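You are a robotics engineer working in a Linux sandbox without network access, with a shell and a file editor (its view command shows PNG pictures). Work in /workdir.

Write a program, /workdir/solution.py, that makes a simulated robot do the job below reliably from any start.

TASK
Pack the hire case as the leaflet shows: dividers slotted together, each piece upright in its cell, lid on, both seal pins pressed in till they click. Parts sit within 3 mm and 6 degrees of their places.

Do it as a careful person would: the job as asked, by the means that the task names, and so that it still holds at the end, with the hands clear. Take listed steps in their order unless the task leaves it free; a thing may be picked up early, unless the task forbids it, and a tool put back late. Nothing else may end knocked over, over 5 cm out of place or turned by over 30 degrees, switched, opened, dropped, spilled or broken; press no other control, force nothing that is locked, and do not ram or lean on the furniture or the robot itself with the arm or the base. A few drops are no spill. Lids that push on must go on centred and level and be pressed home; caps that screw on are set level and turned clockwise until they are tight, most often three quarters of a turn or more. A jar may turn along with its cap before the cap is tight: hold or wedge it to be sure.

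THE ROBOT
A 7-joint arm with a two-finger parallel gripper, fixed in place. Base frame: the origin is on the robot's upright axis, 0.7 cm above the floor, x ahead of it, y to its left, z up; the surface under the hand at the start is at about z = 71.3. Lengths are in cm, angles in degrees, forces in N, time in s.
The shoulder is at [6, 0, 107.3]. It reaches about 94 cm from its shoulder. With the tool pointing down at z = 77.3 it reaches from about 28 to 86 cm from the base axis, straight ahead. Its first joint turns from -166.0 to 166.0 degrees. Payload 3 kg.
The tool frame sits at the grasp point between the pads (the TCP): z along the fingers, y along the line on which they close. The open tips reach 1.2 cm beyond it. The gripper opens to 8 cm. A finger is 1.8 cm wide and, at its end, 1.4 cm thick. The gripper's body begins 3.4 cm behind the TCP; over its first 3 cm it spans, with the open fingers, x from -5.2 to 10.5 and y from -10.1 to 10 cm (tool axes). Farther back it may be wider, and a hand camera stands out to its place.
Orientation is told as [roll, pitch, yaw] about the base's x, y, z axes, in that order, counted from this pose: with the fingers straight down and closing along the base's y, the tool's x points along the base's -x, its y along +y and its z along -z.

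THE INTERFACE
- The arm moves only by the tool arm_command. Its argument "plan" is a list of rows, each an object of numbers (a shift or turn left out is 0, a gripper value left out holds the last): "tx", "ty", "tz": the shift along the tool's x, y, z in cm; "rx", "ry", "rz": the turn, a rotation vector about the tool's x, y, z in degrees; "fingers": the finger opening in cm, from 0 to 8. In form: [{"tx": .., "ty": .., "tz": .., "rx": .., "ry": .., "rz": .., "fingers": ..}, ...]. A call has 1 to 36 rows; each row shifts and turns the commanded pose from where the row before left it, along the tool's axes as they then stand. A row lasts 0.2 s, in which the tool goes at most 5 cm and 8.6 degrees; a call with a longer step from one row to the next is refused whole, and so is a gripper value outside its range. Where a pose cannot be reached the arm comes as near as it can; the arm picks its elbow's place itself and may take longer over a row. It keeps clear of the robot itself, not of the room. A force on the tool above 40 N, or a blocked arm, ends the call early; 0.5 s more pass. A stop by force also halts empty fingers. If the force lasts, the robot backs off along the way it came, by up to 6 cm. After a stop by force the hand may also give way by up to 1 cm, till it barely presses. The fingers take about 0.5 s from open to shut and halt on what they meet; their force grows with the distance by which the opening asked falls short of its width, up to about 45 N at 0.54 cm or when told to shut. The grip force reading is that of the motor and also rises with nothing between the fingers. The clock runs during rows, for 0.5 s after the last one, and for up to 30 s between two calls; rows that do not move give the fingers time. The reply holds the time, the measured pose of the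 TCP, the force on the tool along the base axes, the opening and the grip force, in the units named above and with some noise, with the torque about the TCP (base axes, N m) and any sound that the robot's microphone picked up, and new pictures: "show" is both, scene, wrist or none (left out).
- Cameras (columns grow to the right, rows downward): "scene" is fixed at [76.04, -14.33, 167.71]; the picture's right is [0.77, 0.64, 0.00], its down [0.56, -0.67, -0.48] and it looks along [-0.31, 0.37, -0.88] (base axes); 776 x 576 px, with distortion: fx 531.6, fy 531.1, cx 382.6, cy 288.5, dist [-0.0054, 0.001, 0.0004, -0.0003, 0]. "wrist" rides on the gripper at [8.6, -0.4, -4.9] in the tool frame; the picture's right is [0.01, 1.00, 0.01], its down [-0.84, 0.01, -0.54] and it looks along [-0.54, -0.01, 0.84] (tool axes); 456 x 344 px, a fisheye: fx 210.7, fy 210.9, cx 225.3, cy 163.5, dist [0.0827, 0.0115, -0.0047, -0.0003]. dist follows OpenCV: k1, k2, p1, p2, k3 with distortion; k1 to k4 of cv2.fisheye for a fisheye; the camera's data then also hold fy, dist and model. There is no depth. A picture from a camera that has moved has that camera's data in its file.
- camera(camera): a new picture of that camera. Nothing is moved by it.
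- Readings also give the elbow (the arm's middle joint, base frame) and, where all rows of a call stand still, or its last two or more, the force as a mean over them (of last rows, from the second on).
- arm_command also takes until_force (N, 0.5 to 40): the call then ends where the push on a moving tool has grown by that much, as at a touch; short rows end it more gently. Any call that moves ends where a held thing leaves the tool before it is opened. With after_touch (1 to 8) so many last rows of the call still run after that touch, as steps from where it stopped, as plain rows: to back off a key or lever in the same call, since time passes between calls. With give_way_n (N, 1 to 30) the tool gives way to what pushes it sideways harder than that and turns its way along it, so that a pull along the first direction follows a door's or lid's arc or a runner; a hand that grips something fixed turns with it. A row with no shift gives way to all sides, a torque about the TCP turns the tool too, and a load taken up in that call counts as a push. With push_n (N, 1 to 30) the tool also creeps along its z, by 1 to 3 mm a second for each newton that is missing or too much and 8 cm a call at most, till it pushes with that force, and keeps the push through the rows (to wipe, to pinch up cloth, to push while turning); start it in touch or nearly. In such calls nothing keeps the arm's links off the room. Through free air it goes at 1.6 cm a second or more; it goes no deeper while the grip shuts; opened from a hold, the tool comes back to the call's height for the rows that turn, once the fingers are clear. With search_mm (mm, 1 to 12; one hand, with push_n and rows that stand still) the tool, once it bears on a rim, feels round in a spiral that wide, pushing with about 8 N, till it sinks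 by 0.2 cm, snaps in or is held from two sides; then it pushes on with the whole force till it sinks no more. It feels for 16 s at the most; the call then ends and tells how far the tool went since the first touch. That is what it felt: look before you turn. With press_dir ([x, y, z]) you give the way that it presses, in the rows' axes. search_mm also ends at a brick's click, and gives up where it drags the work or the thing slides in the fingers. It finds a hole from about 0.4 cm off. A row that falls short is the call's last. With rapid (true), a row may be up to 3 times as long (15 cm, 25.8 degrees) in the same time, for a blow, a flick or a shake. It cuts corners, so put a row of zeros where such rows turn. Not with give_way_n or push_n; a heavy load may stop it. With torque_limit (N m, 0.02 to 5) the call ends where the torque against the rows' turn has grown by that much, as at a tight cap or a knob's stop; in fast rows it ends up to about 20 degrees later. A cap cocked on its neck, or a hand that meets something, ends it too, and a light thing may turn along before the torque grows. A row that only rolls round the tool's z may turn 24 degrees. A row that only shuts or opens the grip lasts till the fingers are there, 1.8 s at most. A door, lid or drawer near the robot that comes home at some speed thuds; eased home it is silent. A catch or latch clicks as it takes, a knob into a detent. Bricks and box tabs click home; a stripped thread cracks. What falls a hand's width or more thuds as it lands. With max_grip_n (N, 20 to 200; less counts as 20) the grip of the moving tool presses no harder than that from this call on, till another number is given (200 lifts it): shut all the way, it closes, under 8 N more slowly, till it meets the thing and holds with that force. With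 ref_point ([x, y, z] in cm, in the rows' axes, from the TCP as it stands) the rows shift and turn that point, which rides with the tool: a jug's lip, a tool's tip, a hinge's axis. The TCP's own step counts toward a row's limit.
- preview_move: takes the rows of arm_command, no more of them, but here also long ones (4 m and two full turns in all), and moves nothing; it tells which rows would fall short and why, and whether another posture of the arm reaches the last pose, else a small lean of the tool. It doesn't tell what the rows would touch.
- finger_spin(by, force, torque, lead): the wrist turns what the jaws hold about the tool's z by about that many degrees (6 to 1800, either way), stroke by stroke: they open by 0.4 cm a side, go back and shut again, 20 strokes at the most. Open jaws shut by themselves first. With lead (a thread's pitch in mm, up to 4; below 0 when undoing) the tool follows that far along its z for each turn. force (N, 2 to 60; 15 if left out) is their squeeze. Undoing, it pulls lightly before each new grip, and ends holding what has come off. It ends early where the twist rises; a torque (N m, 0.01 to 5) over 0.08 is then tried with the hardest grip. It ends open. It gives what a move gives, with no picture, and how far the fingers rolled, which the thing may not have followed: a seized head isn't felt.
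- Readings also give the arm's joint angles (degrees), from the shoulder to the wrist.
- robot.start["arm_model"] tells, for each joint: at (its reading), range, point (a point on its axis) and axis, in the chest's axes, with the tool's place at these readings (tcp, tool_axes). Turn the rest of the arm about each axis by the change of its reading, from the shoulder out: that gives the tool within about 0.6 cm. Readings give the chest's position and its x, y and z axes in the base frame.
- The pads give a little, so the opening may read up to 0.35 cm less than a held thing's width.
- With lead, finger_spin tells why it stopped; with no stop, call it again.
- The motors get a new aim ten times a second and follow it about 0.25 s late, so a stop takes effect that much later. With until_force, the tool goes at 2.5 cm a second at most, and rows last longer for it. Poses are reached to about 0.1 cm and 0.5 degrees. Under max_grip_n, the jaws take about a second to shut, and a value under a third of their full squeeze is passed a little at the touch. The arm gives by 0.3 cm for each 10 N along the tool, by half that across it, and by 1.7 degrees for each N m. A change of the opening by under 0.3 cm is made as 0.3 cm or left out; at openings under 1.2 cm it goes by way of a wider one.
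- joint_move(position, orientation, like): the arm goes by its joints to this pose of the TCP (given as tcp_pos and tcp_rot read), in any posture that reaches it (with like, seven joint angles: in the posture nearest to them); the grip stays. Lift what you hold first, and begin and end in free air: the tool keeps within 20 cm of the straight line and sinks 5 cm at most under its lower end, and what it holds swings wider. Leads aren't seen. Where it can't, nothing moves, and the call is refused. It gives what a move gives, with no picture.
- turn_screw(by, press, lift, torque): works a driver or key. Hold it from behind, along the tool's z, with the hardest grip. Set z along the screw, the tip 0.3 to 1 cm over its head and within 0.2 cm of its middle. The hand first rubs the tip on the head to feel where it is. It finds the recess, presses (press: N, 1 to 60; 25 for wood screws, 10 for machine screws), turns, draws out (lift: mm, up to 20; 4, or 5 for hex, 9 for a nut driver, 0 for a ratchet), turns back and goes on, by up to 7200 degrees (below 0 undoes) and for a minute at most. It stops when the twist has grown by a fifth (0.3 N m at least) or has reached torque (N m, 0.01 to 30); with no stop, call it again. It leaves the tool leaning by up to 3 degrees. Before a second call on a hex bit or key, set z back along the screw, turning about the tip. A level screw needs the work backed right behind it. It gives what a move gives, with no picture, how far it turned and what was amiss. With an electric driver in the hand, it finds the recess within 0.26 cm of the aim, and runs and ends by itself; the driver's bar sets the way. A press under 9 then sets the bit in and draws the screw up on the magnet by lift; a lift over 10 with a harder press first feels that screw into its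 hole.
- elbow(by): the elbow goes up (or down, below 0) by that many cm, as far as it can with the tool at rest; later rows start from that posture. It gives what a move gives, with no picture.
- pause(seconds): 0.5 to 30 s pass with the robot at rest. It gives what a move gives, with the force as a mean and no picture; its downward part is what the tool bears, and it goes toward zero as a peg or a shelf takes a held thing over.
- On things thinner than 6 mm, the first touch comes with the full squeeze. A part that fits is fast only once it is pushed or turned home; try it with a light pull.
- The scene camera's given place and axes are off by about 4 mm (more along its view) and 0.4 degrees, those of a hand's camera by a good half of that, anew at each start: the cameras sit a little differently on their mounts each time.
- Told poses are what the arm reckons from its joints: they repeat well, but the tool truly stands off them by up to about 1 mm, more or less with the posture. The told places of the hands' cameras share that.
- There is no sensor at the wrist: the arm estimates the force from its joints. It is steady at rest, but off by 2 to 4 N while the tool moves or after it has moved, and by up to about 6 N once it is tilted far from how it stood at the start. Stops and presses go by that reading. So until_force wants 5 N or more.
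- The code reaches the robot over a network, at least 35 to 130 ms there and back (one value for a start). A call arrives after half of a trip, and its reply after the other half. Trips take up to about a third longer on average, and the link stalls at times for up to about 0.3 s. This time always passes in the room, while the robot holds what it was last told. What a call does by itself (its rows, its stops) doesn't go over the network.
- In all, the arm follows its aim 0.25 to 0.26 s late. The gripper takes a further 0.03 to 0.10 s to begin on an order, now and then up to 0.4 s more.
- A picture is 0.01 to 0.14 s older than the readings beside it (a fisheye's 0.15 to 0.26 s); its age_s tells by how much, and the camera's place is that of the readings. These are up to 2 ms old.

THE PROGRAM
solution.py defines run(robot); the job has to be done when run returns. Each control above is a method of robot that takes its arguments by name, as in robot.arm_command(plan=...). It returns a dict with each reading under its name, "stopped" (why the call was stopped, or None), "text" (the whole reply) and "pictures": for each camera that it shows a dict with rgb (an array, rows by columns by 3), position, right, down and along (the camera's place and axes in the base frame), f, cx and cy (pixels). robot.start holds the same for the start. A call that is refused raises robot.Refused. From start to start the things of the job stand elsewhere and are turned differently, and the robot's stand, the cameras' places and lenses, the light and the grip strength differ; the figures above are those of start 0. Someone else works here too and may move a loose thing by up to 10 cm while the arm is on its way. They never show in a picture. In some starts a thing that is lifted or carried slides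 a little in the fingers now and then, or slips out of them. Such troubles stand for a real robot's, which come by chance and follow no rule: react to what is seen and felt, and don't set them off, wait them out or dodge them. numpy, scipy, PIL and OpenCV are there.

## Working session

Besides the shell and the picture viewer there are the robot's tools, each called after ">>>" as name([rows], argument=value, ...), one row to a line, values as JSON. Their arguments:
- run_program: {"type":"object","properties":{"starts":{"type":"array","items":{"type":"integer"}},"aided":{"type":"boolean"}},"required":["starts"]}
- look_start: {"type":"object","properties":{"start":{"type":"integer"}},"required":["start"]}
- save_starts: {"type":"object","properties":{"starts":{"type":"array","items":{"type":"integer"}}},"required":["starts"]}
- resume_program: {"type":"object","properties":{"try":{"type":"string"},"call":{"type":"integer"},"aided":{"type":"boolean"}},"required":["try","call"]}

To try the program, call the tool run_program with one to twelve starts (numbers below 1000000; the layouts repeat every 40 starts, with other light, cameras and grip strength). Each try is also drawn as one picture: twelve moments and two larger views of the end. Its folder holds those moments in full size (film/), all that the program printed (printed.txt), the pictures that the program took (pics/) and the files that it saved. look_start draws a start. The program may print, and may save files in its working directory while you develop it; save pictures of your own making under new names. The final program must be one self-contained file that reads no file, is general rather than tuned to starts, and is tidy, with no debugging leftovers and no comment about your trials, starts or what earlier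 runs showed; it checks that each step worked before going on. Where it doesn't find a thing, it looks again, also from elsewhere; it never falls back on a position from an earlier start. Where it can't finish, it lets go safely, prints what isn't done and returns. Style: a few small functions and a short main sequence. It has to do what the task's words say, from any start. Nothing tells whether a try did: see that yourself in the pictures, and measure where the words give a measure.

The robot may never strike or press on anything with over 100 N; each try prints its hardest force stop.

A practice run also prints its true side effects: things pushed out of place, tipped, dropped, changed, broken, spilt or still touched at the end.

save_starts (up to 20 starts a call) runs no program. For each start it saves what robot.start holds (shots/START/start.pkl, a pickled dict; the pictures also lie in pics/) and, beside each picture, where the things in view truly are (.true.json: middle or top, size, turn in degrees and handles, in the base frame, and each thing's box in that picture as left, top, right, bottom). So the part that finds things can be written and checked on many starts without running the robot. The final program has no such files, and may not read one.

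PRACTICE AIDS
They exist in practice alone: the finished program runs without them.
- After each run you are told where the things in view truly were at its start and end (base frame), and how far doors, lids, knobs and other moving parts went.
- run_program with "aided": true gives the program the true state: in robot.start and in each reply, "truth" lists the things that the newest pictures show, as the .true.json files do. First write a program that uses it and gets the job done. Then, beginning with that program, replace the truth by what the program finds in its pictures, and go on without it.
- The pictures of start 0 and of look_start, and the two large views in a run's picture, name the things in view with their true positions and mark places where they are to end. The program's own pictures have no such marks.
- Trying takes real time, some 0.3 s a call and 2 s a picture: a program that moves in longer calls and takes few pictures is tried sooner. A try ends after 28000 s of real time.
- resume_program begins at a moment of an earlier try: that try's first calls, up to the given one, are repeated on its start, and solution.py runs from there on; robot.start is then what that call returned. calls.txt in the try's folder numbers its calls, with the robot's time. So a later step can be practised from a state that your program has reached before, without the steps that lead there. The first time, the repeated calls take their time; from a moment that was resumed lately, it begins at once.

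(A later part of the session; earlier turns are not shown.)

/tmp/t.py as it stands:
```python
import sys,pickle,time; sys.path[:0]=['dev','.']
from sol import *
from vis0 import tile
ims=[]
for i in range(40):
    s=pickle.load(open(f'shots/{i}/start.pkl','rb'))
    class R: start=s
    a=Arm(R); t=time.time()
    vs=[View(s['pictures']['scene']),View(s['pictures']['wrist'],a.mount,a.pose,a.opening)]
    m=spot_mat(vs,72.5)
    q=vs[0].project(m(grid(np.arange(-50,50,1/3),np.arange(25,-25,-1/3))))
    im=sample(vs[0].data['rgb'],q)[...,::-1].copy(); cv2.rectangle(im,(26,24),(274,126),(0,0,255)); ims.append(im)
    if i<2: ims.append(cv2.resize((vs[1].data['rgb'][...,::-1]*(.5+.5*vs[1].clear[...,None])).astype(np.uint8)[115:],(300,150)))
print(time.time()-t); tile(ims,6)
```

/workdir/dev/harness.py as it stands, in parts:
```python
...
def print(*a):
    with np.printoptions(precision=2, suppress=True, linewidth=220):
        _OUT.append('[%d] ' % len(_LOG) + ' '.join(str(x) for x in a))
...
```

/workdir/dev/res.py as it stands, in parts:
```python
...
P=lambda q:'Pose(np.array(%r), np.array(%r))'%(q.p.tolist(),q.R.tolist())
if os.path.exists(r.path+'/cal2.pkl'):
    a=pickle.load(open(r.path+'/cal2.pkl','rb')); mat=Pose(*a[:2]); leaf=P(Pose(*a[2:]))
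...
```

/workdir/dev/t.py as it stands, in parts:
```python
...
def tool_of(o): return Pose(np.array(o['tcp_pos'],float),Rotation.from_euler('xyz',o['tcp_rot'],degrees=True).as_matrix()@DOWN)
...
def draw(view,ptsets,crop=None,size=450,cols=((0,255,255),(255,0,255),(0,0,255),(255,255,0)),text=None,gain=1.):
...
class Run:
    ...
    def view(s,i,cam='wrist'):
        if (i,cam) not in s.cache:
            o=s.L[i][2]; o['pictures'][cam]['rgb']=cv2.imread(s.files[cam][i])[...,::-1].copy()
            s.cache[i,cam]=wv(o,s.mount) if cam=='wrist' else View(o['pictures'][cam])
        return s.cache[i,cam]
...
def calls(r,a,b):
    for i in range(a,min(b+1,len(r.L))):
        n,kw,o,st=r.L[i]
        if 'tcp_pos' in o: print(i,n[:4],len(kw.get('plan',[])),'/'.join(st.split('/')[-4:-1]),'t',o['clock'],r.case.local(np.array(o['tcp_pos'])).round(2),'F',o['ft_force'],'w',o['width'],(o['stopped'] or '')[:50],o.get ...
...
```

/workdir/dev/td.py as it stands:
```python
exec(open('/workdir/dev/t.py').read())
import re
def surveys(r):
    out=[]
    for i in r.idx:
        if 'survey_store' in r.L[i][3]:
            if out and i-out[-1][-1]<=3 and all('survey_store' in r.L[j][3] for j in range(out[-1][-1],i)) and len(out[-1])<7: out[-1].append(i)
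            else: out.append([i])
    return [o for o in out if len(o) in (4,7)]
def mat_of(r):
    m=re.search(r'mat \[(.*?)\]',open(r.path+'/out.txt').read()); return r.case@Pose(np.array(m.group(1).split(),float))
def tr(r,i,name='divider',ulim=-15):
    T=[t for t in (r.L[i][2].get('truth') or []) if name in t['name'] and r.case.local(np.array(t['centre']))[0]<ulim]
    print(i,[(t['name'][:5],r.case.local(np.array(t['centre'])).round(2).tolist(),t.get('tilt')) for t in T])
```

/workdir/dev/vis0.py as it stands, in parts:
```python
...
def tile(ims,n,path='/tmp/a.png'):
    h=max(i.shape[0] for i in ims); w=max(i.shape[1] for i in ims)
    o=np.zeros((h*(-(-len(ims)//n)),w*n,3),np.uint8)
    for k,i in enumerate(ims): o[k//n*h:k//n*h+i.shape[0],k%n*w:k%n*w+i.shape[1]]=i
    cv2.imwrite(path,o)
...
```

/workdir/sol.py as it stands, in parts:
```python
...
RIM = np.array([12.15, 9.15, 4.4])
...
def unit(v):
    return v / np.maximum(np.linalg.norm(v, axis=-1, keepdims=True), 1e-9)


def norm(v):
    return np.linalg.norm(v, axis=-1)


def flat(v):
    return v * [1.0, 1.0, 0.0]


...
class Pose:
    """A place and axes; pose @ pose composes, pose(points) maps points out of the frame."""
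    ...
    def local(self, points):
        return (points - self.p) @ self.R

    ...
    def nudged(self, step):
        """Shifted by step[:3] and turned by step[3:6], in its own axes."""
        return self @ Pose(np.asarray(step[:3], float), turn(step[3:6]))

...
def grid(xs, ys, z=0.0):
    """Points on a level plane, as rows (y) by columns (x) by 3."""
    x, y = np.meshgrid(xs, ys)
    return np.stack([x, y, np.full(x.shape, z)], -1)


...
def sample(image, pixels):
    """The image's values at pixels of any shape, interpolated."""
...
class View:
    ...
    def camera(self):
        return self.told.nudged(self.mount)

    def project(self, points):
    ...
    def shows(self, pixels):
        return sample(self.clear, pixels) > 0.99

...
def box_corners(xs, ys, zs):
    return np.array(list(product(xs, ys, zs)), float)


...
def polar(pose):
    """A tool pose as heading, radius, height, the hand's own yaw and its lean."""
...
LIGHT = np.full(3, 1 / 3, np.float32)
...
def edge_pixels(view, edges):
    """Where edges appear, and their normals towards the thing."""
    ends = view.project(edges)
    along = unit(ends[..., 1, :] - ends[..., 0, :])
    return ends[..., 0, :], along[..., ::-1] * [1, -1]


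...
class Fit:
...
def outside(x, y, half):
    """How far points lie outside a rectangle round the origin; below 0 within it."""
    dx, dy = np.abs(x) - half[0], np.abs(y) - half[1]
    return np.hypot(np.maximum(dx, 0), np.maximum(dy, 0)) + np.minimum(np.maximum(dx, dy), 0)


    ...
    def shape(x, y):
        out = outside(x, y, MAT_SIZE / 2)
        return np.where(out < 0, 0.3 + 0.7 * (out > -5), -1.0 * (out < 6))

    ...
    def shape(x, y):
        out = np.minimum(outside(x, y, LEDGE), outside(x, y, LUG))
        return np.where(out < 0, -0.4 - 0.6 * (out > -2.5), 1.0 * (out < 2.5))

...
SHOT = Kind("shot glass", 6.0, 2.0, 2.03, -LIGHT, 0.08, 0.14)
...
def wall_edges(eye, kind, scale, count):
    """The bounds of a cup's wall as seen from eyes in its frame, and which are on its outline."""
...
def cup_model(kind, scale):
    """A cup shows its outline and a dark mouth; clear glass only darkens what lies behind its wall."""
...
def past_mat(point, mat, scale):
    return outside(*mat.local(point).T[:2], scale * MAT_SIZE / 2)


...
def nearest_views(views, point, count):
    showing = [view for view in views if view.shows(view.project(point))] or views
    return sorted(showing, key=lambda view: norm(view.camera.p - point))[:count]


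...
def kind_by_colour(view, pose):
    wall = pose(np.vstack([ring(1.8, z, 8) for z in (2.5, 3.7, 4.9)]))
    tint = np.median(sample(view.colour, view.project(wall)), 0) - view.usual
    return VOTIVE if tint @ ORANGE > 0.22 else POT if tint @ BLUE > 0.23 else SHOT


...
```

```bash
cd /workdir
tail -22 runs/036_start71/out.txt | head -3; grep -n "^\[4[4-6]" runs/036_start71/out.txt | head -12; python3 - <<'E'
exec(open('/workdir/dev/t.py').read())
r=Run('036_start71'); calls(r,456,462)
for i in (458,459,461): print(r.L[i][2]['joint angles'], polar(tool_of(r.L[i][2])).round(), r.L[i][3]); 
print(r.L[459][2]['text'][-600:])
E
for s in 59 75; do grep "cups\|examined" runs/036_start$s/out.txt | cut -c1-420 | head -8; done
```

```text
[478] Stopped because a pose is out of reach. Not done: seal pins.
Traceback (most recent call last):
  File "solution.py", line 2161, in run
84:[441] pin [ -7.78 -24.15   1.01] -48 180 0.87
85:[443]   grasp [0.77 0.   0.01] [ 69.  37.  74. 156. -18. -41.] 2.1 1.6 2 relook [ 0.04 -0.02 -0.  ] 1.0
86:[447]   drawn in [-2.6   4.39  0.6 ]
87:[451]   aside [ 30.04 -15.96   1.04] [ 19.  50.  74.  29.  12. -22.]
88:[456]   down [ 0.02 -0.07  0.04] [ 0.08  0.2  -0.27] 2.07
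89:[460] TROUBLE a pose is out of reach
90:[462] TROUBLE a pose is out of reach
91:[464] TROUBLE a pose is out of reach
92:[466] TROUBLE a pose is out of reach
93:[468] TROUBLE a pose is out of reach
456 arm_ 4 let_go/release/grip t 1146.0 [ 30.17 -15.97   1.8 ] F [-0.1, -2.1, 2.0] w 3.74   
457 arm_ 5 release/shift/follow t 1147.6 [ 30.14 -15.99   4.78] F [0.2, -1.6, 1.5] w 3.74   
458 arm_ 5 let_go/go/follow t 1150.0 [ 30.16 -15.94  14.94] F [-0.4, -2.0, 2.1] w 3.74   
459 arm_ 14 look_at/look_from/follow t 1151.7 [ 30.61 -15.57  15.29] F [-0.8, -2.3, 2.6] w 8.0   P
460 arm_ 1 let_go/go/follow t 1152.5 [ 30.61 -15.56  15.31] F [-0.8, -2.2, 2.7] w 8.0   
461 arm_ 18 look_at/look_from/follow t 1153.6 [ 30.03 -14.88  15.23] F [-0.9, -1.6, 2.6] w 8.0   P
462 arm_ 1 let_go/go/follow t 1154.4 [ 30.05 -14.89  15.23] F [-0.8, -1.8, 2.9] w 8.0   
[14.3, 22.6, -11.2, 124.2, -123.4, -25.6, 86.5] [ 19.  50.  87.  29.  12. -22.] seal_case/persist/bring_pin/take_pin/put_aside/let_go/go/follow/_command
[19.6, 26.9, -12.5, 112.7, -145.3, -32.6, 118.2] [ 18.  50.  88.  24.  10. -15.] seal_case/persist/bring_pin/take_pin/survey_pins/look_at/look_from/follow/_command
[21.5, 27.7, -12.9, 111.3, -146.8, -33.3, 118.1] [ 19.  51.  88.  26.  10. -14.] seal_case/persist/pin_is_in/look_along/look_at/look_from/follow/_command
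clock: 1151.7
tcp_pos: [53.77, 15.92, 87.84]
tcp_rot: [3.3, -17.5, 42.2]
ft_force: [-0.8, -2.3, 2.6]
wrist_torque: [0.14, -0.3, 0.02]
width: 8.0
grasp_force: 0.1
joint angles: [19.6, 26.9, -12.5, 112.7, -145.3, -32.6, 118.2]
elbow: [26.8, 5.5, 131.9]
out of reach, approached as far as the arm can: row 4 (row 4: joint 6, 7 at its end (1 is at the shoulder); short by 0.6 cm and 6.0 degrees)
joints allow a turn about the tool's z of: [0.0, -340.0]
chest position: [0.0, -0.0, 107.3]
chest axes: [[1.0, 0.0, 0.0], [0.0, 1.0, 0.0], [0.0, 0.0, 1.0]]
[19] cups [('vo', 26.2, -9.4, 0, 0.73), ('vo', 9.0, -20.4, 0, 0.71), ('vo', 41.8, -3.3, 14, 0.66), ('vo', 35.7, -11.9, 0, 0.65), ('sa', 35.1, -20.0, 0, 0.7), ('sa', 31.0, 4.9, 0, 0.68), ('sa', 39.2, 4.0, 0, 0.64), ('sa', 38.0, 13.7, 12, 0.63), ('sh', 21.1, 0.3, 0, 0.51), ('sh', 14.1, -14.5, 0, 0.51), ('sh', 22.9, 13.7, 11, 0.47), ('sh', -8.1, -28.4, 0, 0.42)]
[298]   examined shot glass [ -8.11 -28.29] 0 0.39 [(0, 40, 0.19), (180, -50, 0.15)]
[301]   examined shot glass [ -8.41 -19.82] 0 0.32 [(0, 40, 0.26), (91, -122, 0.24), (180, -50, 0.2)]
[304]   examined shot glass [ -8.07 -28.  ] 90 0.34 [(0, 40, 0.15), (89, -45, 0.2), (180, -50, 0.16)]
[307]   examined shot glass [ -7.7  -19.99] 90 0.31 [(0, 40, 0.23), (91, -121, 0.2), (180, -50, 0.27)]
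[310]   examined shot glass [-12.16 -28.02] 90 0.26 [(0, 40, 0.16), (89, 14, 0.26), (180, -50, 0.14)]
[313]   examined shot glass [ -9.5  -19.54] 90 0.26 [(0, 40, 0.19), (90, 43, 0.23), (180, -50, 0.07)]
[316]   examined shot glass [ -9.95 -28.54] 90 0.25 [(0, 40, 0.17), (91, 36, 0.25), (180, -50, 0.11)]
[22]   examined shot glass [-23.9  -19.56] 90 0.38 [(0, 52, 0.22), (95, 175, 0.4), (180, -38, 0.2)]
[27]   examined shot glass [-26.15 -15.96] 90 0.35 [(0, 52, 0.21), (94, -172, 0.22), (180, -38, 0.17)]
[30]   examined shot glass [-28.85 -19.11] 90 0.34 [(0, 52, 0.17), (89, 176, 0.43), (180, -38, 0.19)]
[36]   examined shot glass [-8.6  25.44] 90 0.34 [(0, 52, 0.09), (89, 32, 0.16), (180, -38, 0.09)]
[39]   examined shot glass [-34.25 -12.34] 90 0.32 [(0, 52, 0.18), (88, -68, 0.21), (180, -38, 0.16)]
[42]   examined shot glass [-30.2  -15.94] 90 0.3 [(0, 52, 0.19), (95, -174, 0.31), (180, -38, 0.16)]
[45]   examined shot glass [-10.85  25.44] 90 0.3 [(0, 52, 0.12), (88, 7, 0.32), (180, -38, 0.12)]
[48]   examined shot glass [-35.6  -18.66] 90 0.29 [(0, 52, 0.17), (93, 143, 0.24), (180, -38, 0.2)]
```

```bash
cd /workdir && cat src/c_cups.py
```

```text
# ---------------------------------------------------------------- finding the pieces

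@dataclass(frozen=True, eq=False)
class Kind:
    name: str
    height: float
    base: float         # radius at the foot
    belly: float        # radius over the foot's chamfer
    colour: np.ndarray
    contrast: float     # the step in that colour at its outline
    least: float        # the score at which it is worth fitting


VOTIVE = Kind("votive glass", 5.8, 2.1, 2.28, ORANGE, 0.3, 0.3)
SHOT = Kind("shot glass", 6.0, 2.0, 2.03, -LIGHT, 0.08, 0.14)
POT = Kind("sauce pot", 5.6, 1.95, 2.13, BLUE, 0.2, 0.3)
KINDS = (VOTIVE, POT, SHOT)
CUP_RADIUS = 2.32


@dataclass(eq=False)
class Cup:
    kind: Kind
    pose: Pose          # at the middle of its foot, with z towards its mouth
    support: float = 1.0


def cup_solid(kind, scale):
    return scale * np.vstack([ring(kind.base, 0.15), ring(CUP_RADIUS - 0.05, kind.height - 0.1)])


def wall_edges(eye, kind, scale, count):
    """The bounds of a cup's wall as seen from eyes in its frame, and which are on its outline."""
    low, high = cup_solid(kind, scale)[[0, -1]]
    slope = (high - low)[0] / (high - low)[2]
    facing = np.arctan2(eye[..., 1:2], eye[..., :1])
    grazing = np.arccos(np.clip((low[0] + slope * eye[..., 2:]) / (norm(eye[..., :2])[..., None] + 1e-6), 0, 1))
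    around = np.linspace(-np.pi, np.pi, count, endpoint=False) + 0 * facing
    near = np.where(np.abs(around) < grazing, 1.0, -1.0)
    up = np.linspace(0.1, 0.9, count // 3) + 0 * facing
    one = np.ones_like(up)
    angle = facing + np.concatenate([around, around, grazing * one, -grazing * one], -1)
    share = np.concatenate([0 * near, 1 + 0 * near, up, up], -1)
    by_angle = np.concatenate([near, -near, 0 * one, 0 * one], -1)
    by_share = np.concatenate([0 * near, 0 * near, one, -one], -1)
    angle, share = (np.stack([a, a + 0.01 * b], -1) for a, b in ((angle, by_angle), (share, by_share)))
    radius, _, z = np.moveaxis(low + share[..., None] * (high - low), -1, 0)
    outline = np.concatenate([near * (eye - low)[..., 2:], near * (high - eye)[..., 2:], grazing * one, grazing * one], -1) > 0
    return np.stack([radius * np.cos(angle), radius * np.sin(angle), z], -1), outline, by_share == 0


def cup_model(kind, scale):
    """A cup shows its outline and a dark mouth; clear glass only darkens what lies behind its wall."""
    solid = scale * np.vstack([ring(kind.base - 0.1), ring(kind.belly, 0.55), ring(CUP_RADIUS - 0.03, kind.height)])
    mouth = scale * edges_along(ring(2.0, kind.height), 0.25)

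    def model(view, pose):
        eye = pose.local(view.camera.p)
        if kind is SHOT and not on_its_side(pose):
            edges, outline, level = wall_edges(eye, kind, scale, 30)
            return [(edges[outline | level], more(kind.colour))]
        looks_in = kind is not SHOT and eye[2] > kind.height + 6
        return [(silhouette(view, pose, [solid], 0.4), more(kind.colour))] + [(mouth, more(-LIGHT))] * int(looks_in)
    return model


def mouth_model(kind, scale):
    """A packed cup as seen from straight above."""
    rings = [(2.32, LIGHT + BLUE)] if kind is SHOT else [(2.4, kind.colour + LIGHT / 2), (2.0, -LIGHT)]
    parts = [(scale * edges_along(ring(radius, kind.height - 0.06), 0.3), more(colour)) for radius, colour in rings]
    return lambda view, pose: parts


def lying(point, yaw):
    """The pose of a round thing on its side: z towards the yaw, x up."""
    return Pose(point, turn(yaw * Z) @ np.array([Z, -Y, X]).T)


STANDING = [Pose(0 * Z)]
LYING = [lying(2.2 * Z - 2.9 * towards(yaw), yaw) for yaw in range(0, 180, 15)]


def cup_scores(views, spots, kind, attitude, scale):
    """How well the pictures fit such a cup on each of the spots. Lying glass shows as two dark lines."""
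    total, weight = np.zeros(spots.shape[:-1]), np.full(spots.shape[:-1], 0.3)
    for view in views:
        eye = view.camera.p - spots
        near = (norm(flat(eye)) < np.minimum(1.1 * eye[..., 2], 27)) & view.shows(view.project(spots + 3 * Z))
        edges, outline, level = wall_edges(attitude.local(eye[near]), kind, scale, 12)
        pixels, normals = edge_pixels(view, attitude(edges) + spots[near][:, None, None])
        trust = 25 / norm(eye[near])[:, None]
        across, shown = 2.2 * trust[..., None] * normals, view.shows(pixels) * trust ** 2
        image = cv2.GaussianBlur(view.colour @ kind.colour, (0, 0), 0.9) / kind.contrast
        if kind is SHOT and on_its_side(attitude):
            lines = cv2.dilate(np.tanh(cv2.morphologyEx(image / 1.5, cv2.MORPH_TOPHAT, np.ones((9, 9)))), np.ones((3, 3)))
            steps = sample(lines, pixels + across / 2) - sample(lines, pixels - 2.5 * across)
            total[near] += (steps * shown)[~level].reshape(-1, 2, 4).mean(2).min(1)
        else:
            steps = np.tanh(sample(image, pixels + across) - sample(image, pixels - across))
            total[near] += np.average(steps * shown, 1, outline | level & (kind is SHOT))
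        weight[near] += shown.mean(1)
    return total / weight


def lean(pose):
    return np.degrees(np.arccos(np.clip(pose.R[2, 2], -1, 1)))


def on_its_side(pose):
    return 45 < lean(pose) < 135


def past_mat(point, mat, scale):
    return outside(*mat.local(point).T[:2], scale * MAT_SIZE / 2)


def on_ground(point, mat, scale, margin=0.0):
    """The point below this one on the mat, widened by the margin, or on the table."""
    return flat(point) + (mat.p[2] - MAT_THICKNESS * (past_mat(point, mat, scale) > margin)) * Z


def nearest_views(views, point, count):
    showing = [view for view in views if view.shows(view.project(point))] or views
    return sorted(showing, key=lambda view: norm(view.camera.p - point))[:count]


def reverse(pose, kind, scale):
    """The pose of a cup that takes up the same room the other way round."""
    return pose.nudged([0, 0, scale * kind.height, 180, 0, 0])


def looks_closed(views, kind, pose, scale):
    """Whether most views show an even disc where the cup's mouth should be."""
    disc = pose(scale * np.vstack([ring(radius, kind.height, int(12 * radius)) for radius in (0.5, 1.1, 1.7)]))
    shades = [np.percentile(sample(view.colour, view.project(disc)) @ LIGHT, [10, 90]) for view in views]
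    return kind is not SHOT and np.median(np.ptp(shades, axis=1)) < 0.18


def fit_standing(views, kind, pose, mat, scale):
    """A standing cup is on the mat or on the table, or it leans on the mat's edge."""
    views, model = nearest_views(views, pose([0, 0, 3]), 4), cup_model(kind, scale)
    fit = refine(views, pose, model, (0.6, 0.6, 0.3, 7, 7), (6, 4, 3, 2))
    if not 5 < lean(fit.pose) < 25 or not -0.8 < past_mat(fit.pose.p, mat, scale) < 2.6:
        fit = refine(views, Pose(on_ground(fit.pose([0, 0, 4]), mat, scale)), model, (0.3, 0.3), (3, 2))
    upside_down = looks_closed(views[:3], kind, fit.pose, scale)
    return Cup(kind, reverse(fit.pose, kind, scale) if upside_down else fit.pose, fit.support)


def fit_lying(views, kind, pose, scale):
    """The better fit of a lying cup, facing either way."""
    guesses = [way @ Pose(z * Z) for way in (pose, reverse(pose, kind, scale)) for z in (0, 1, -1)]
    fit = best_fit(views, guesses, cup_model(kind, scale), (0.2, 0.6, 0.6, 7, 2), (6, 4, 3, 2))
    return Cup(kind, fit.pose, fit.support)


def apart(pose, other):
    """The distance between the middles of two cups."""
    return norm(flat(pose([0, 0, 3]) - other([0, 0, 3])))


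def kind_by_colour(view, pose):
    wall = pose(np.vstack([ring(1.8, z, 8) for z in (2.5, 3.7, 4.9)]))
    tint = np.median(sample(view.colour, view.project(wall)), 0) - view.usual
    return VOTIVE if tint @ ORANGE > 0.22 else POT if tint @ BLUE > 0.23 else SHOT


def cup_hints(views, spots, kind, attitudes, scale):
    """The cups of a kind that the pictures may show on a grid of spots, the plainest first."""
    scores = np.array([cup_scores(views, spots, kind, attitude, scale) for attitude in attitudes])
    score, best = scores.max(0), scores.argmax(0)
    peaks = (score == ndimage.maximum_filter(score, 7)) & (score > kind.least)
    for index in np.argsort(-score[peaks])[:100]:
        pose = attitudes[best[peaks][index]].shifted(spots[peaks][index])
        if any(kind_by_colour(view, pose) is kind for view in nearest_views(views, pose.p, 2)):
            yield Cup(kind, pose, score[peaks][index])


def find_cups(views, spots, mat, scale):
    """The standing cups on a grid of spots, the plainest first."""
    found, cups = [], []
    for kind in KINDS:
        for hint in cup_hints(views, spots, kind, STANDING, scale):
            if all(apart(cup.pose, hint.pose) > 3.6 for cup in found if cup.support > 0.45):
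                cup = fit_standing(views, kind, hint.pose, mat, scale)
                found.append(replace(cup, support=0.6 * cup.support + 0.4 * hint.support))
    for cup in sorted(found, key=lambda cup: -cup.support):
        if cup.support > 0.28 and all(apart(other.pose, cup.pose) > 3.8 for other in cups):
            cups.append(cup)
    return cups
```

```bash
cd /workdir && grep "cups" runs/036_start75/out.txt | cut -c1-520 | head -3; grep "examined" runs/036_start75/out.txt | tail -13 | cut -c1-150; cat > /tmp/c.py <<'E'
exec(open('/workdir/dev/t.py').read())
ims=[]
for n,c in (('036_start59',[26.9,24.2,74.9]),('036_start75',[33.0,10.6,75.0])):
    r=Run(n); foot=Pose(np.array(c)-3*r.scale*Z); print(r.case.local(foot.p),past_mat(foot.p,mat_of(r),r.scale),[t['tilt'] for t in r.truth if norm(np.array(t['centre'])-c)<1])
    ids=[i for i in r.idx if 'survey_cups/look' in r.L[i][3]][:3]+[i for i in r.idx if 'examine_cup' in r.L[i][3] and norm(flat(np.array(r.L[i][2]['tcp_pos'])-c))<7][:3]
    for i in ids:
        v=r.view(i); ims.append(draw(v,[foot(cup_model(SHOT,r.scale)(v,foot)[0][0][::3,0])],crop=foot(box_corners((-4,4),(-4,4),(0,6))),size=300,text='%s %d'%(n[9:],i)))
    while len(ims)%6: ims.append(0*ims[0])
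tile(ims,6)
E
python3 /tmp/c.py
```

```text
[51] cups [('vo', 24.3, -3.9, 0, 0.87), ('vo', 35.6, 11.4, 0, 0.82), ('vo', 26.4, 8.5, 0, 0.8), ('vo', 0.8, 13.7, 12, 0.68), ('sa', 25.0, -17.3, 0, 0.91), ('sa', 34.0, -18.0, 0, 0.83), ('sa', 40.5, -10.8, 0, 0.72), ('sa', 42.3, 12.3, 12, 0.59), ('sh', 34.7, -0.5, 0, 0.66), ('sh', 14.3, -14.7, 0, 0.59), ('sh', 42.0, -19.2, 10, 0.43)]
[200] cups [('vo', 24.2, -3.9, 0, 0.82), ('vo', 26.3, 8.4, 0, 0.8), ('vo', 35.5, 11.3, 0, 0.8), ('vo', 0.7, 13.8, 12, 0.68), ('sa', 24.8, -17.4, 0, 0.88), ('sa', 33.8, -18.1, 0, 0.8), ('sa', 40.3, -10.8, 0, 0.68), ('sa', 42.2, 12.2, 12, 0.58), ('sh', 34.6, -0.5, 0, 0.64), ('sh', 14.1, -14.7, 0, 0.53), ('sh', 4.9, -22.3, 12, 0.43), ('sh', 41.7, -19.4, 12, 0.47)]
[316] cups [('vo', 24.2, -3.9, 0, 0.85), ('vo', 35.5, 11.3, 0, 0.79), ('vo', 26.3, 8.4, 0, 0.79), ('vo', 0.6, 13.8, 12, 0.68), ('sa', 24.8, -17.3, 0, 0.91), ('sa', 33.8, -18.0, 0, 0.82), ('sa', 40.3, -10.8, 0, 0.68), ('sa', 42.2, 12.3, 12, 0.61), ('sh', 34.6, -0.5, 0, 0.64), ('sh', 14.1, -14.6, 0, 0.56), ('sh', 47.9, -22.7, 0, 0.62)]
[786]   examined shot glass [  5.37 -22.76] 90 0.25 [(6, -31, 0.25), (91, -27, 0.26), (174, 149, 0.27)]
[789]   examined shot glass [ 46.42 -27.55] 90 0.23 [(0, 51, 0.07), (180, -39, 0.03)]
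[792]   examined shot glass [  3.12 -21.74] 90 0.22 [(0, 51, 0.16), (88, 51, 0.25), (180, -39, 0.17)]
[795]   examined shot glass [-13.54 -27.16] 90 0.21 [(0, 51, 0.13), (89, 113, 0.11), (180, -39, 0.08)]
[825]   examined shot glass [  4.7 -23.2] 0 0.3 [(0, 51, 0.26), (94, 4, 0.26), (180, -39, 0.17)]
[828]   examined shot glass [-8.15 25.44] 90 0.32 [(0, 51, 0.1), (91, -177, 0.15), (180, -39, 0.04)]
[831]   examined shot glass [-11.75  25.44] 90 0.28 [(0, 51, 0.1), (94, -146, 0.15), (180, -39, 0.08)]
[835]   examined shot glass [ 46.42 -28.9 ] 90 0.28 [(0, 51, 0.11), (180, -39, 0.1)]
[840]   examined shot glass [  5.37 -22.76] 90 0.25 [(6, -38, 0.24), (88, -41, 0.26), (174, 142, 0.31)]
[844]   examined shot glass [ 51.34 -28.9 ] 90 0.25 [(0, 51, 0.1), (93, 110, 0.18), (180, -39, 0.07)]
[847]   examined shot glass [ -6.29 -28.46] 90 0.23 [(0, 51, 0.1), (92, -179, 0.31), (180, -39, 0.09)]
[850]   examined shot glass [  3.12 -21.74] 90 0.22 [(0, 51, 0.14), (90, 49, 0.24), (180, -39, 0.12)]
[853]   examined shot glass [-39.04 -17.67] 90 0.21 [(0, 51, 0.07), (90, 177, 0.2), (180, -39, 0.07)]Traceback (most recent call last):
  File "/tmp/c.py", line 4, in <module>
    r=Run(n); foot=Pose(np.array(c)-3*r.scale*Z); print(r.case.local(foot.p),past_mat(foot.p,mat_of(r),r.scale),[t['tilt'] for t in r.truth if norm(np.array(t['centre'])-c)<1])
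                                                                                             ^^^^^^
NameError: name 'mat_of' is not defined
```

View /tmp/a.png

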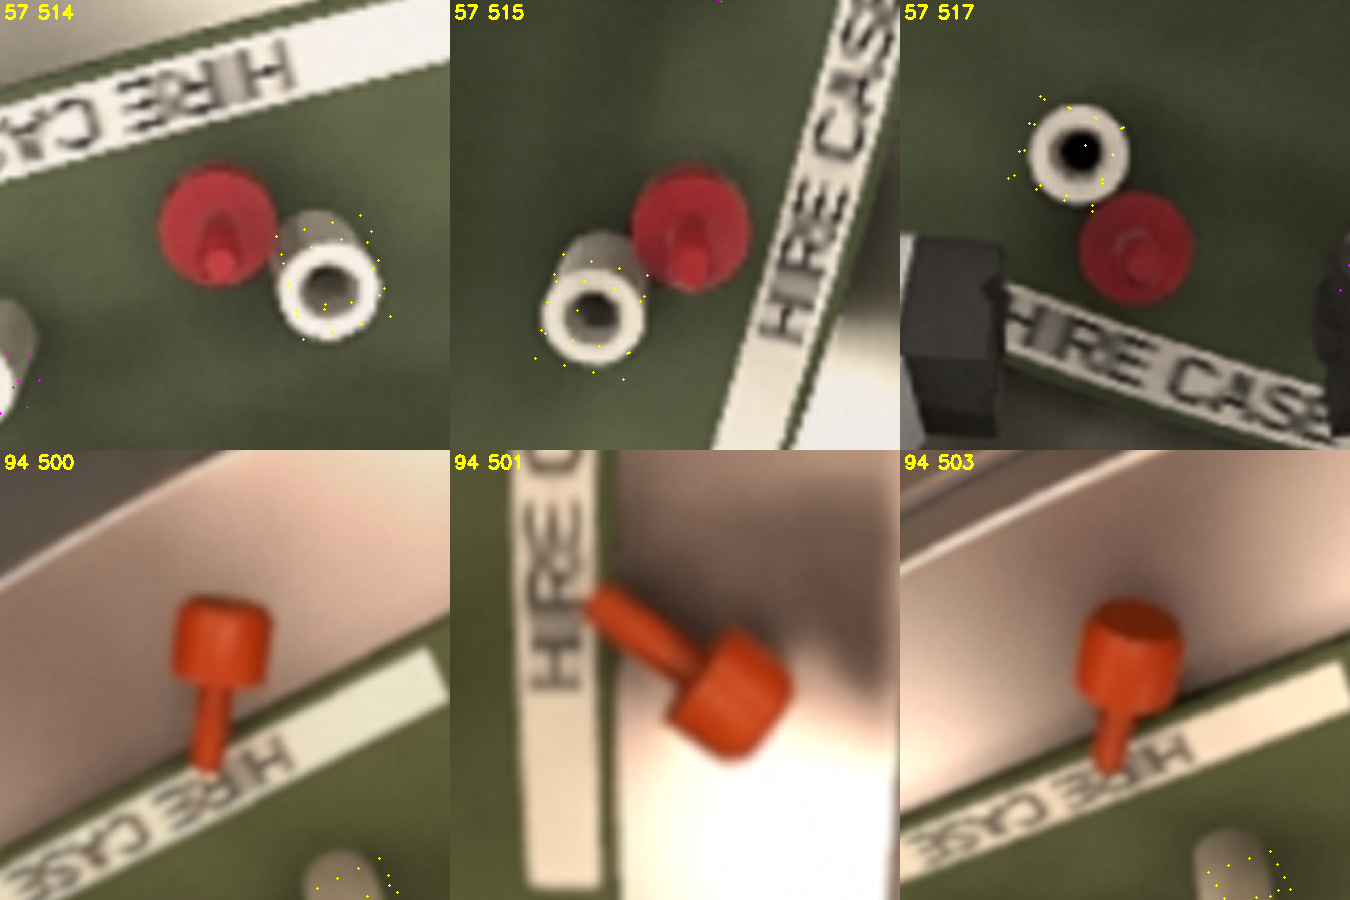

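```bash
cd /workdir && sed -i 's#dev/t.py#dev/td.py#' /tmp/c.py && python3 /tmp/c.py
```

```text
[ -8.117 -19.824  -0.023] -1.92709288051093 [0]
[  5.164 -23.015  -0.248] 1.1742182255129876 [15]
```

View /tmp/a.png

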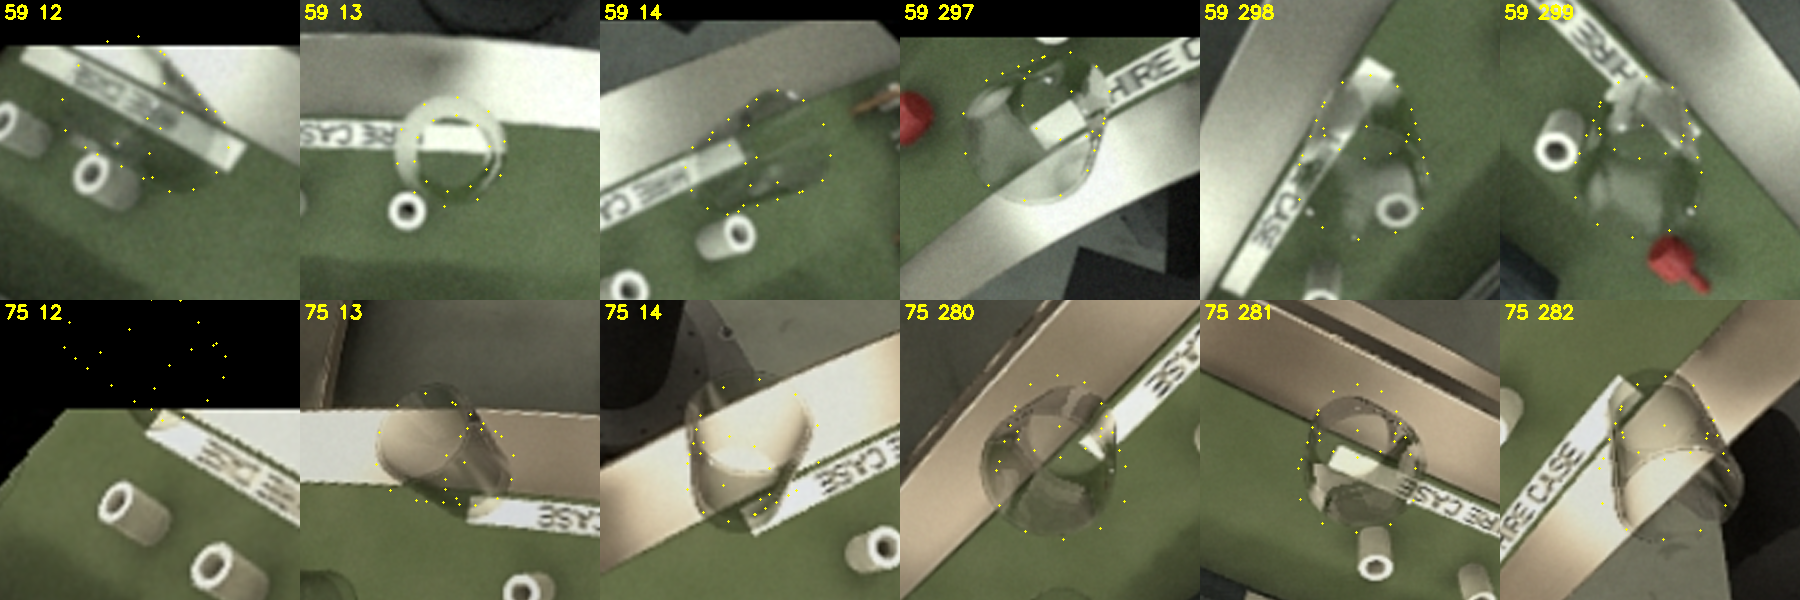

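```bash
cd /workdir && cat dev/ev_find.py dev/td.py | head -70; ls runs | cut -c1-3 | uniq -c | tr '\n' ' '; df -h /workdir | tail -1; free -g | head -2; python3 - <<'E'
exec(open('/workdir/dev/td.py').read())
r=Run('036_start75'); print([t for t in r.truth if 'shot' in t['name']][1])
E
```

```text
exec(open('/workdir/dev/td.py').read())
from multiprocessing import Pool
cv2.setNumThreads(1)
def first_survey(r):
    sv=[j for j in r.idx if 'survey_cups' in r.L[j][3] and 'examine' not in r.L[j][3]]
    sv=[j for j in sv if j<sv[0]+9]
    return sv if len(sv)>=6 else None
def job(p):
    r=Run(p[14:]); sv=first_survey(r); s=r.scale; mat=r.case.nudged([-2.45*s,-4.32*s,0,0,0,0])
    V=[r.view(j) for j in sv]; T={}
    for j in sv:
        for t in r.L[j][2].get('truth') or []:
            if 'glass' in t['name'] or 'pot' in t['name']:
                if all(norm(np.subtract(k,t['centre']))>1 for k in T): T[tuple(t['centre'])]=t
    spots = r.case(grid(np.arange(-40 if len(sv)>6 else -24, 54, 0.45), np.arange(-29, 26, 0.45), -0.2)); out=[]
    C=find_cups(V,spots,mat,s); left=list(T.values())
    for c in C:
        mid=c.pose([0,0,3]); t=min(T.values(),key=lambda t:norm(flat(t['centre']-mid))); d=norm(flat(t['centre']-mid))
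        if d<.7 and t['name']==c.kind.name:
            left.remove(t)
            if c.support<=.4 or lean(c.pose)>45: out.append(('weak',round(lean(c.pose)),c.kind.name[:2],round(float(c.support),2)))
        elif c.support>.33 and not (c.kind is POT and c.support>.5): out.append(('FALSE',c.kind.name[:2],round(float(c.support),2),r.case.local(mid)[:2].round().tolist(),round(float(d),1)))
    out+=[('MISS',t['name'][:2],r.case.local(np.array(t['centre']))[:2].round().tolist(),t['tilt']) for t in left]
    return p[14:],out
if __name__=='__main__':
    P={}
    for p in sorted(glob.glob('/workdir/runs/'+(sys.argv[1] if sys.argv[1:] else '0*'))):
        if os.path.exists(p+'/cal.pkl') and os.path.exists(p+'/log.pkl'):
            r=Run(p[14:])
            if r.truth and first_survey(r): P[r.k]=p
    print(len(P))
    for n,o in Pool(2).map(job,list(P.values())):
        if o: print(n,o)
exec(open('/workdir/dev/t.py').read())
import re
def surveys(r):
    out=[]
    for i in r.idx:
        if 'survey_store' in r.L[i][3]:
            if out and i-out[-1][-1]<=3 and all('survey_store' in r.L[j][3] for j in range(out[-1][-1],i)) and len(out[-1])<7: out[-1].append(i)
            else: out.append([i])
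    return [o for o in out if len(o) in (4,7)]
def mat_of(r):
    m=re.search(r'mat \[(.*?)\]',open(r.path+'/out.txt').read()); return r.case@Pose(np.array(m.group(1).split(),float))
def tr(r,i,name='divider',ulim=-15):
    T=[t for t in (r.L[i][2].get('truth') or []) if name in t['name'] and r.case.local(np.array(t['centre']))[0]<ulim]
    print(i,[(t['name'][:5],r.case.local(np.array(t['centre'])).round(2).tolist(),t.get('tilt')) for t in T])
      1 003       1 004       1 005       1 006       1 007       1 008       1 009       8 010       2 011       4 012       1 013       4 014       6 015      10 016      12 017       4 018       1 019       4 020       4 021       4 022       1 023       1 024       1 025       1 026       4 027       4 028       4 029      12 030       6 031      12 032      12 033       1 034       1 035      12 036 /dev/vda        252G  7.0G   75G   9% /
               total        used        free      shared  buff/cache   available
Mem:               3           0           3           0           0           3
{'name': 'shot glass', 'centre': [33.0, 10.6, 75.0], 'size': [4.8, 4.8, 6.2], 'yaw': -164.0, 'tilt': 15, 'foot_top_z': [71.2, 78.8]}
```

```bash
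cd /workdir && cat > dev/gl.py <<'E'
exec(open('/workdir/dev/td.py').read())
from multiprocessing import Pool
cv2.setNumThreads(1)
def first_survey(r):
    sv=[j for j in r.idx if 'survey_cups' in r.L[j][3] and 'examine' not in r.L[j][3]]
    sv=[j for j in sv if j<sv[0]+10]
    return sv if len(sv)>=6 else None
def load(p):
    r=Run(p[14:]); sv=first_survey(r); s=r.scale
    try: r.mat=mat_of(r)
    except Exception: r.mat=r.case.nudged([-2.45*s,-4.32*s,0,0,0,0])
    if os.path.exists(r.path+'/cal2.pkl'): r.mat=Pose(*pickle.load(open(r.path+'/cal2.pkl','rb'))[:2])
    r.sv=[r.view(j) for j in sv]; T={}
    for j in sv:
        for t in r.L[j][2].get('truth') or []:
            if 'glass' in t['name'] or 'pot' in t['name']:
                if all(norm(np.subtract(k,t['centre']))>1 for k in T): T[tuple(t['centre'])]=t
    r.T=list(T.values()); return r
def paths(g='0*'):
    P={}
    for p in sorted(glob.glob('/workdir/runs/'+g)):
        if os.path.exists(p+'/cal.pkl') and os.path.exists(p+'/log.pkl'):
            r=Run(p[14:])
            if r.truth and first_survey(r): P[r.k]=p
    return list(P.values())
E
cat > /tmp/g1.py <<'E'
exec(open('/workdir/dev/gl.py').read())
def grain(view,sig,k):
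    c=view.colour@LIGHT
    dx,dy=cv2.Scharr(c,-1,1,0),cv2.Scharr(c,-1,0,1)
    J=cv2.GaussianBlur(np.dstack([dx*dx-dy*dy,2*dx*dy,dx*dx+dy*dy]),(0,0),sig)
    return J[...,:2]/(J[...,2:]+k*np.median(J[...,2][view.clear>0]))
def resting(pts,mat,s):
    """foot points and rotation matrices"""
    d=past_mat(pts,mat,s); e=1e-2
    out=unit(np.stack([past_mat(pts+e*X,mat,s)-d,past_mat(pts+e*Y,mat,s)-d,0*d],-1))
    R=1.9*s; tilt=np.where((d>0)&(d<R),np.arcsin(np.clip(.6/(np.abs(d)+R),0,1)),0)
    z=mat.p[2]+np.where(d>0,-.6+R*np.sin(tilt),0)
    return flat(pts)+z[:,None]*Z,Rotation.from_rotvec(np.cross(Z,out)*tilt[:,None]).as_matrix()
def scores(V,G,P,R,s,n=18):
    tot=np.zeros((len(P),4)); w=np.full(len(P),.3)
    for v,g in zip(V,G):
        eye=v.camera.p-P
        near=(norm(flat(eye))<np.minimum(1.1*eye[...,2],27))&v.shows(v.project(P+3*Z))
        if not near.any(): continue
        E,outl,lev=wall_edges(np.einsum('ni,nij->nj',eye[near],R[near]),SHOT,s,n)
        px,nn=edge_pixels(v,E@R[near].transpose(0,2,1)[:,None]+P[near][:,None,None])
        trust=25/norm(eye[near])[:,None]; shown=v.shows(px)*trust**2
        a=np.sum(sample(g,px)*np.stack([nn[...,0]**2-nn[...,1]**2,2*nn[...,0]*nn[...,1]],-1),-1)
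        im=cv2.GaussianBlur(v.colour@SHOT.colour,(0,0),.9)/SHOT.contrast; ac=2.2*trust[...,None]*nn
        st=np.tanh(sample(im,px+ac)-sample(im,px-ac))
        top=np.zeros(lev.shape,bool); top[:,n:2*n]=True
        tot[near]+=np.stack([np.average(a*shown,1,outl|lev),np.average(st*shown,1,outl|lev),np.average(a*shown,1,outl|top),np.average(st*shown,1,outl)],-1); w[near]+=shown.mean(1)
    return tot/w[:,None]
def job(p):
    r=load(p); s=r.scale; V=r.sv; G=[grain(v,1.0,2) for v in V]; t=time.time()
    spots=r.case(grid(np.arange(-40 if len(V)>6 else -24,54,.4),np.arange(-29,26,.4),0)); sh=spots.shape[:2]; pts=spots.reshape(-1,3)
    S=scores(V,G,*resting(pts,r.mat,s),s,12); m=(S[:,0]+S[:,1]).reshape(sh)
    pk=np.flatnonzero((m==ndimage.maximum_filter(m,7))); pk=pk[np.argsort(-m.ravel()[pk])][:60]; out=[]
    for i in pk:
        q=pts[i]+grid(*[np.arange(-.4,.41,.1)]*2).reshape(-1,3); P,R=resting(q,r.mat,s); s2=scores(V,G,P,R,s,24); j=np.argmax(s2[:,0]+.5*s2[:,1])
        mid=P[j]+3*s*R[j][:,2]; tt=min(r.T,key=lambda t:norm(flat(t['centre']-mid))); d=norm(flat(tt['centre']-mid))
        if outside(*r.case.local(mid)[:2],s*RIM)<1: continue
        out.append(('T' if d<.8 and 'shot' in tt['name'] else 'N' if d<3.8 else 'F',d,s2[j],r.case.local(mid)[:2],tt['tilt'],kind_by_colour(nearest_views(V,mid,1)[0],Pose(P[j])).name))
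    return p[14:],out,sum('shot' in t['name'] for t in r.T),time.time()-t
if __name__=='__main__':
    P=paths(); print(len(P)); R=Pool(2).map(job,P); pickle.dump(R,open('/tmp/g1.pkl','wb'))
    for n,o,k,t in R:
        T=[x for x in o if x[0]=='T']; F=[x for x in o if x[0]=='F' and x[5]=='shot glass']
        print(n,k,len(T),'Tmin',np.min([x[2] for x in T],0).round(2),'Fmax',np.max([x[2] for x in F],0).round(2),'d %.2f'%max(x[1] for x in T),'%.1fs'%t)
E
timeout 570 python3 /tmp/g1.py
```

```text
60
030_start1 4 4 Tmin [0.36 0.27 0.42 0.45] Fmax [0.24 0.31 0.23 0.47] d 0.10 1.3s
030_start2 4 4 Tmin [0.39 0.28 0.44 0.4 ] Fmax [0.27 0.28 0.34 0.53] d 0.24 1.3s
012_start3 4 4 Tmin [0.36 0.28 0.39 0.39] Fmax [0.23 0.27 0.26 0.48] d 0.25 1.2s
030_start4 4 4 Tmin [0.45 0.42 0.49 0.6 ] Fmax [0.22 0.28 0.28 0.45] d 0.21 1.2s
030_start0 4 4 Tmin [0.42 0.3  0.47 0.43] Fmax [0.27 0.28 0.3  0.51] d 0.18 1.3s
031_start5 4 4 Tmin [0.32 0.39 0.36 0.46] Fmax [0.25 0.27 0.25 0.49] d 0.13 1.3s
015_start19 4 4 Tmin [0.31 0.21 0.35 0.24] Fmax [0.24 0.29 0.32 0.52] d 0.14 1.1s
031_start22 4 4 Tmin [0.29 0.35 0.31 0.36] Fmax [0.26 0.26 0.3  0.52] d 0.19 1.3s
015_start6 4 4 Tmin [0.39 0.37 0.42 0.43] Fmax [0.2  0.29 0.2  0.44] d 0.13 1.2s
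016_start10 4 4 Tmin [0.4  0.41 0.48 0.63] Fmax [0.23 0.25 0.22 0.49] d 0.08 1.2s
016_start12 4 4 Tmin [0.28 0.24 0.37 0.37] Fmax [0.21 0.28 0.21 0.46] d 0.26 1.1s
030_start21 4 4 Tmin [0.35 0.34 0.43 0.48] Fmax [0.24 0.29 0.27 0.5 ] d 0.19 1.2s
030_start23 4 4 Tmin [0.42 0.38 0.45 0.57] Fmax [0.22 0.26 0.23 0.47] d 0.24 1.2s
016_start27 4 4 Tmin [0.4  0.37 0.43 0.56] Fmax [0.24 0.37 0.23 0.59] d 0.15 1.1s
020_start13 4 4 Tmin [0.35 0.27 0.39 0.38] Fmax [0.3  0.25 0.3  0.44] d 0.32 1.1s
017_start15 4 4 Tmin [0.37 0.4  0.43 0.51] Fmax [0.24 0.34 0.25 0.5 ] d 0.20 1.1s
031_start16 4 4 Tmin [0.34 0.27 0.42 0.37] Fmax [0.28 0.32 0.28 0.46] d 0.16 1.3s
027_start17 4 4 Tmin [0.33 0.28 0.41 0.39] Fmax [0.24 0.28 0.22 0.48] d 0.26 1.1s
020_start18 4 4 Tmin [0.32 0.36 0.41 0.6 ] Fmax [0.26 0.27 0.33 0.52] d 0.52 1.2s
017_start20 4 4 Tmin [0.31 0.32 0.34 0.32] Fmax [0.28 0.29 0.29 0.43] d 0.14 1.2s
031_start25 4 4 Tmin [0.3  0.45 0.36 0.63] Fmax [0.26 0.35 0.22 0.46] d 0.10 1.3s
030_start7 4 4 Tmin [0.36 0.32 0.44 0.47] Fmax [0.21 0.31 0.24 0.46] d 0.11 1.3s
031_start9 4 4 Tmin [0.34 0.26 0.39 0.42] Fmax [0.25 0.39 0.25 0.46] d 0.25 1.2s
031_start30 4 4 Tmin [0.43 0.39 0.52 0.61] Fmax [0.27 0.29 0.27 0.45] d 0.23 1.2s
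030_start11 4 4 Tmin [0.46 0.35 0.44 0.54] Fmax [0.25 0.36 0.27 0.47] d 0.24 1.3s
030_start24 4 4 Tmin [0.36 0.44 0.4  0.52] Fmax [0.27 0.34 0.28 0.51] d 0.19 1.3s
030_start8 4 4 Tmin [0.36 0.31 0.43 0.4 ] Fmax [0.28 0.3  0.27 0.49] d 0.22 1.4s
032_start43 4 4 Tmin [0.41 0.3  0.41 0.35] Fmax [0.24 0.28 0.27 0.44] d 0.25 1.3s
032_start45 4 4 Tmin [0.4  0.48 0.45 0.64] Fmax [0.27 0.27 0.28 0.49] d 0.17 1.4s
032_start46 4 4 Tmin [0.38 0.35 0.45 0.46] Fmax [0.22 0.3  0.27 0.49] d 0.20 1.2s
032_start48 4 4 Tmin [0.37 0.31 0.41 0.43] Fmax [0.26 0.29 0.25 0.46] d 0.24 1.3s
033_start49 4 4 Tmin [0.37 0.24 0.36 0.31] Fmax [0.28 0.4  0.29 0.48] d 0.32 1.2s
032_start51 4 4 Tmin [0.41 0.34 0.4  0.31] Fmax [0.24 0.26 0.26 0.45] d 0.18 1.2s
032_start53 4 4 Tmin [0.4  0.3  0.38 0.4 ] Fmax [0.28 0.27 0.28 0.45] d 0.20 1.3s
032_start54 4 4 Tmin [0.44 0.39 0.51 0.5 ] Fmax [0.26 0.31 0.28 0.43] d 0.31 1.2s
032_start62 4 4 Tmin [0.3  0.36 0.35 0.37] Fmax [0.24 0.27 0.31 0.48] d 0.19 1.3s
032_start63 4 4 Tmin [0.35 0.32 0.38 0.45] Fmax [0.28 0.34 0.27 0.48] d 0.23 1.3s
032_start67 4 4 Tmin [0.46 0.46 0.5  0.6 ] Fmax [0.22 0.36 0.25 0.57] d 0.14 1.2s
033_start77 4 4 Tmin [0.42 0.34 0.47 0.46] Fmax [0.26 0.35 0.25 0.43] d 0.20 1.3s
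033_start55 4 4 Tmin [0.37 0.42 0.44 0.48] Fmax [0.26 0.29 0.26 0.5 ] d 0.14 1.3s
033_start56 4 4 Tmin [0.38 0.26 0.45 0.35] Fmax [0.25 0.28 0.24 0.43] d 0.20 1.3s
033_start57 4 4 Tmin [0.35 0.31 0.44 0.42] Fmax [0.26 0.36 0.27 0.41] d 0.34 1.2s
033_start58 4 4 Tmin [0.4  0.36 0.44 0.58] Fmax [0.24 0.29 0.29 0.54] d 0.20 1.2s
033_start60 4 4 Tmin [0.34 0.34 0.37 0.36] Fmax [0.26 0.34 0.25 0.49] d 0.14 1.2s
033_start65 4 4 Tmin [0.25 0.33 0.27 0.57] Fmax [0.22 0.31 0.24 0.44] d 0.23 1.1s
033_start68 4 4 Tmin [0.46 0.33 0.49 0.44] Fmax [0.24 0.28 0.26 0.47] d 0.11 1.2s
033_start69 4 4 Tmin [0.37 0.32 0.44 0.39] Fmax [0.23 0.38 0.28 0.48] d 0.37 1.1s
033_start94 4 4 Tmin [0.44 0.38 0.52 0.58] Fmax [0.27 0.31 0.29 0.5 ] d 0.10 1.1s
036_start50 4 4 Tmin [0.38 0.34 0.41 0.52] Fmax [0.26 0.28 0.27 0.5 ] d 0.18 1.3s
036_start52 4 4 Tmin [0.29 0.31 0.37 0.55] Fmax [0.22 0.33 0.23 0.43] d 0.13 1.2s
036_start59 4 4 Tmin [0.3  0.12 0.32 0.18] Fmax [0.25 0.36 0.32 0.52] d 0.22 1.2s
036_start66 4 4 Tmin [0.35 0.33 0.35 0.4 ] Fmax [0.26 0.31 0.26 0.57] d 0.24 1.2s
036_start70 4 4 Tmin [0.37 0.36 0.43 0.54] Fmax [0.22 0.28 0.21 0.42] d 0.20 1.2s
036_start71 4 4 Tmin [0.27 0.3  0.27 0.44] Fmax [0.2  0.28 0.22 0.5 ] d 0.41 1.1s
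036_start72 4 4 Tmin [0.31 0.26 0.35 0.29] Fmax [0.22 0.33 0.23 0.56] d 0.37 1.2s
036_start73 4 4 Tmin [0.36 0.26 0.39 0.21] Fmax [0.28 0.33 0.28 0.51] d 0.15 1.2s
036_start74 4 4 Tmin [0.33 0.29 0.42 0.42] Fmax [0.24 0.32 0.23 0.5 ] d 0.34 1.1s
036_start75 4 4 Tmin [0.36 0.41 0.45 0.59] Fmax [0.23 0.29 0.29 0.49] d 0.16 1.2s
036_start76 4 4 Tmin [0.46 0.44 0.46 0.51] Fmax [0.26 0.28 0.26 0.49] d 0.11 1.3s
036_start78 4 4 Tmin [0.43 0.44 0.48 0.51] Fmax [0.27 0.26 0.26 0.52] d 0.10 1.3s
```

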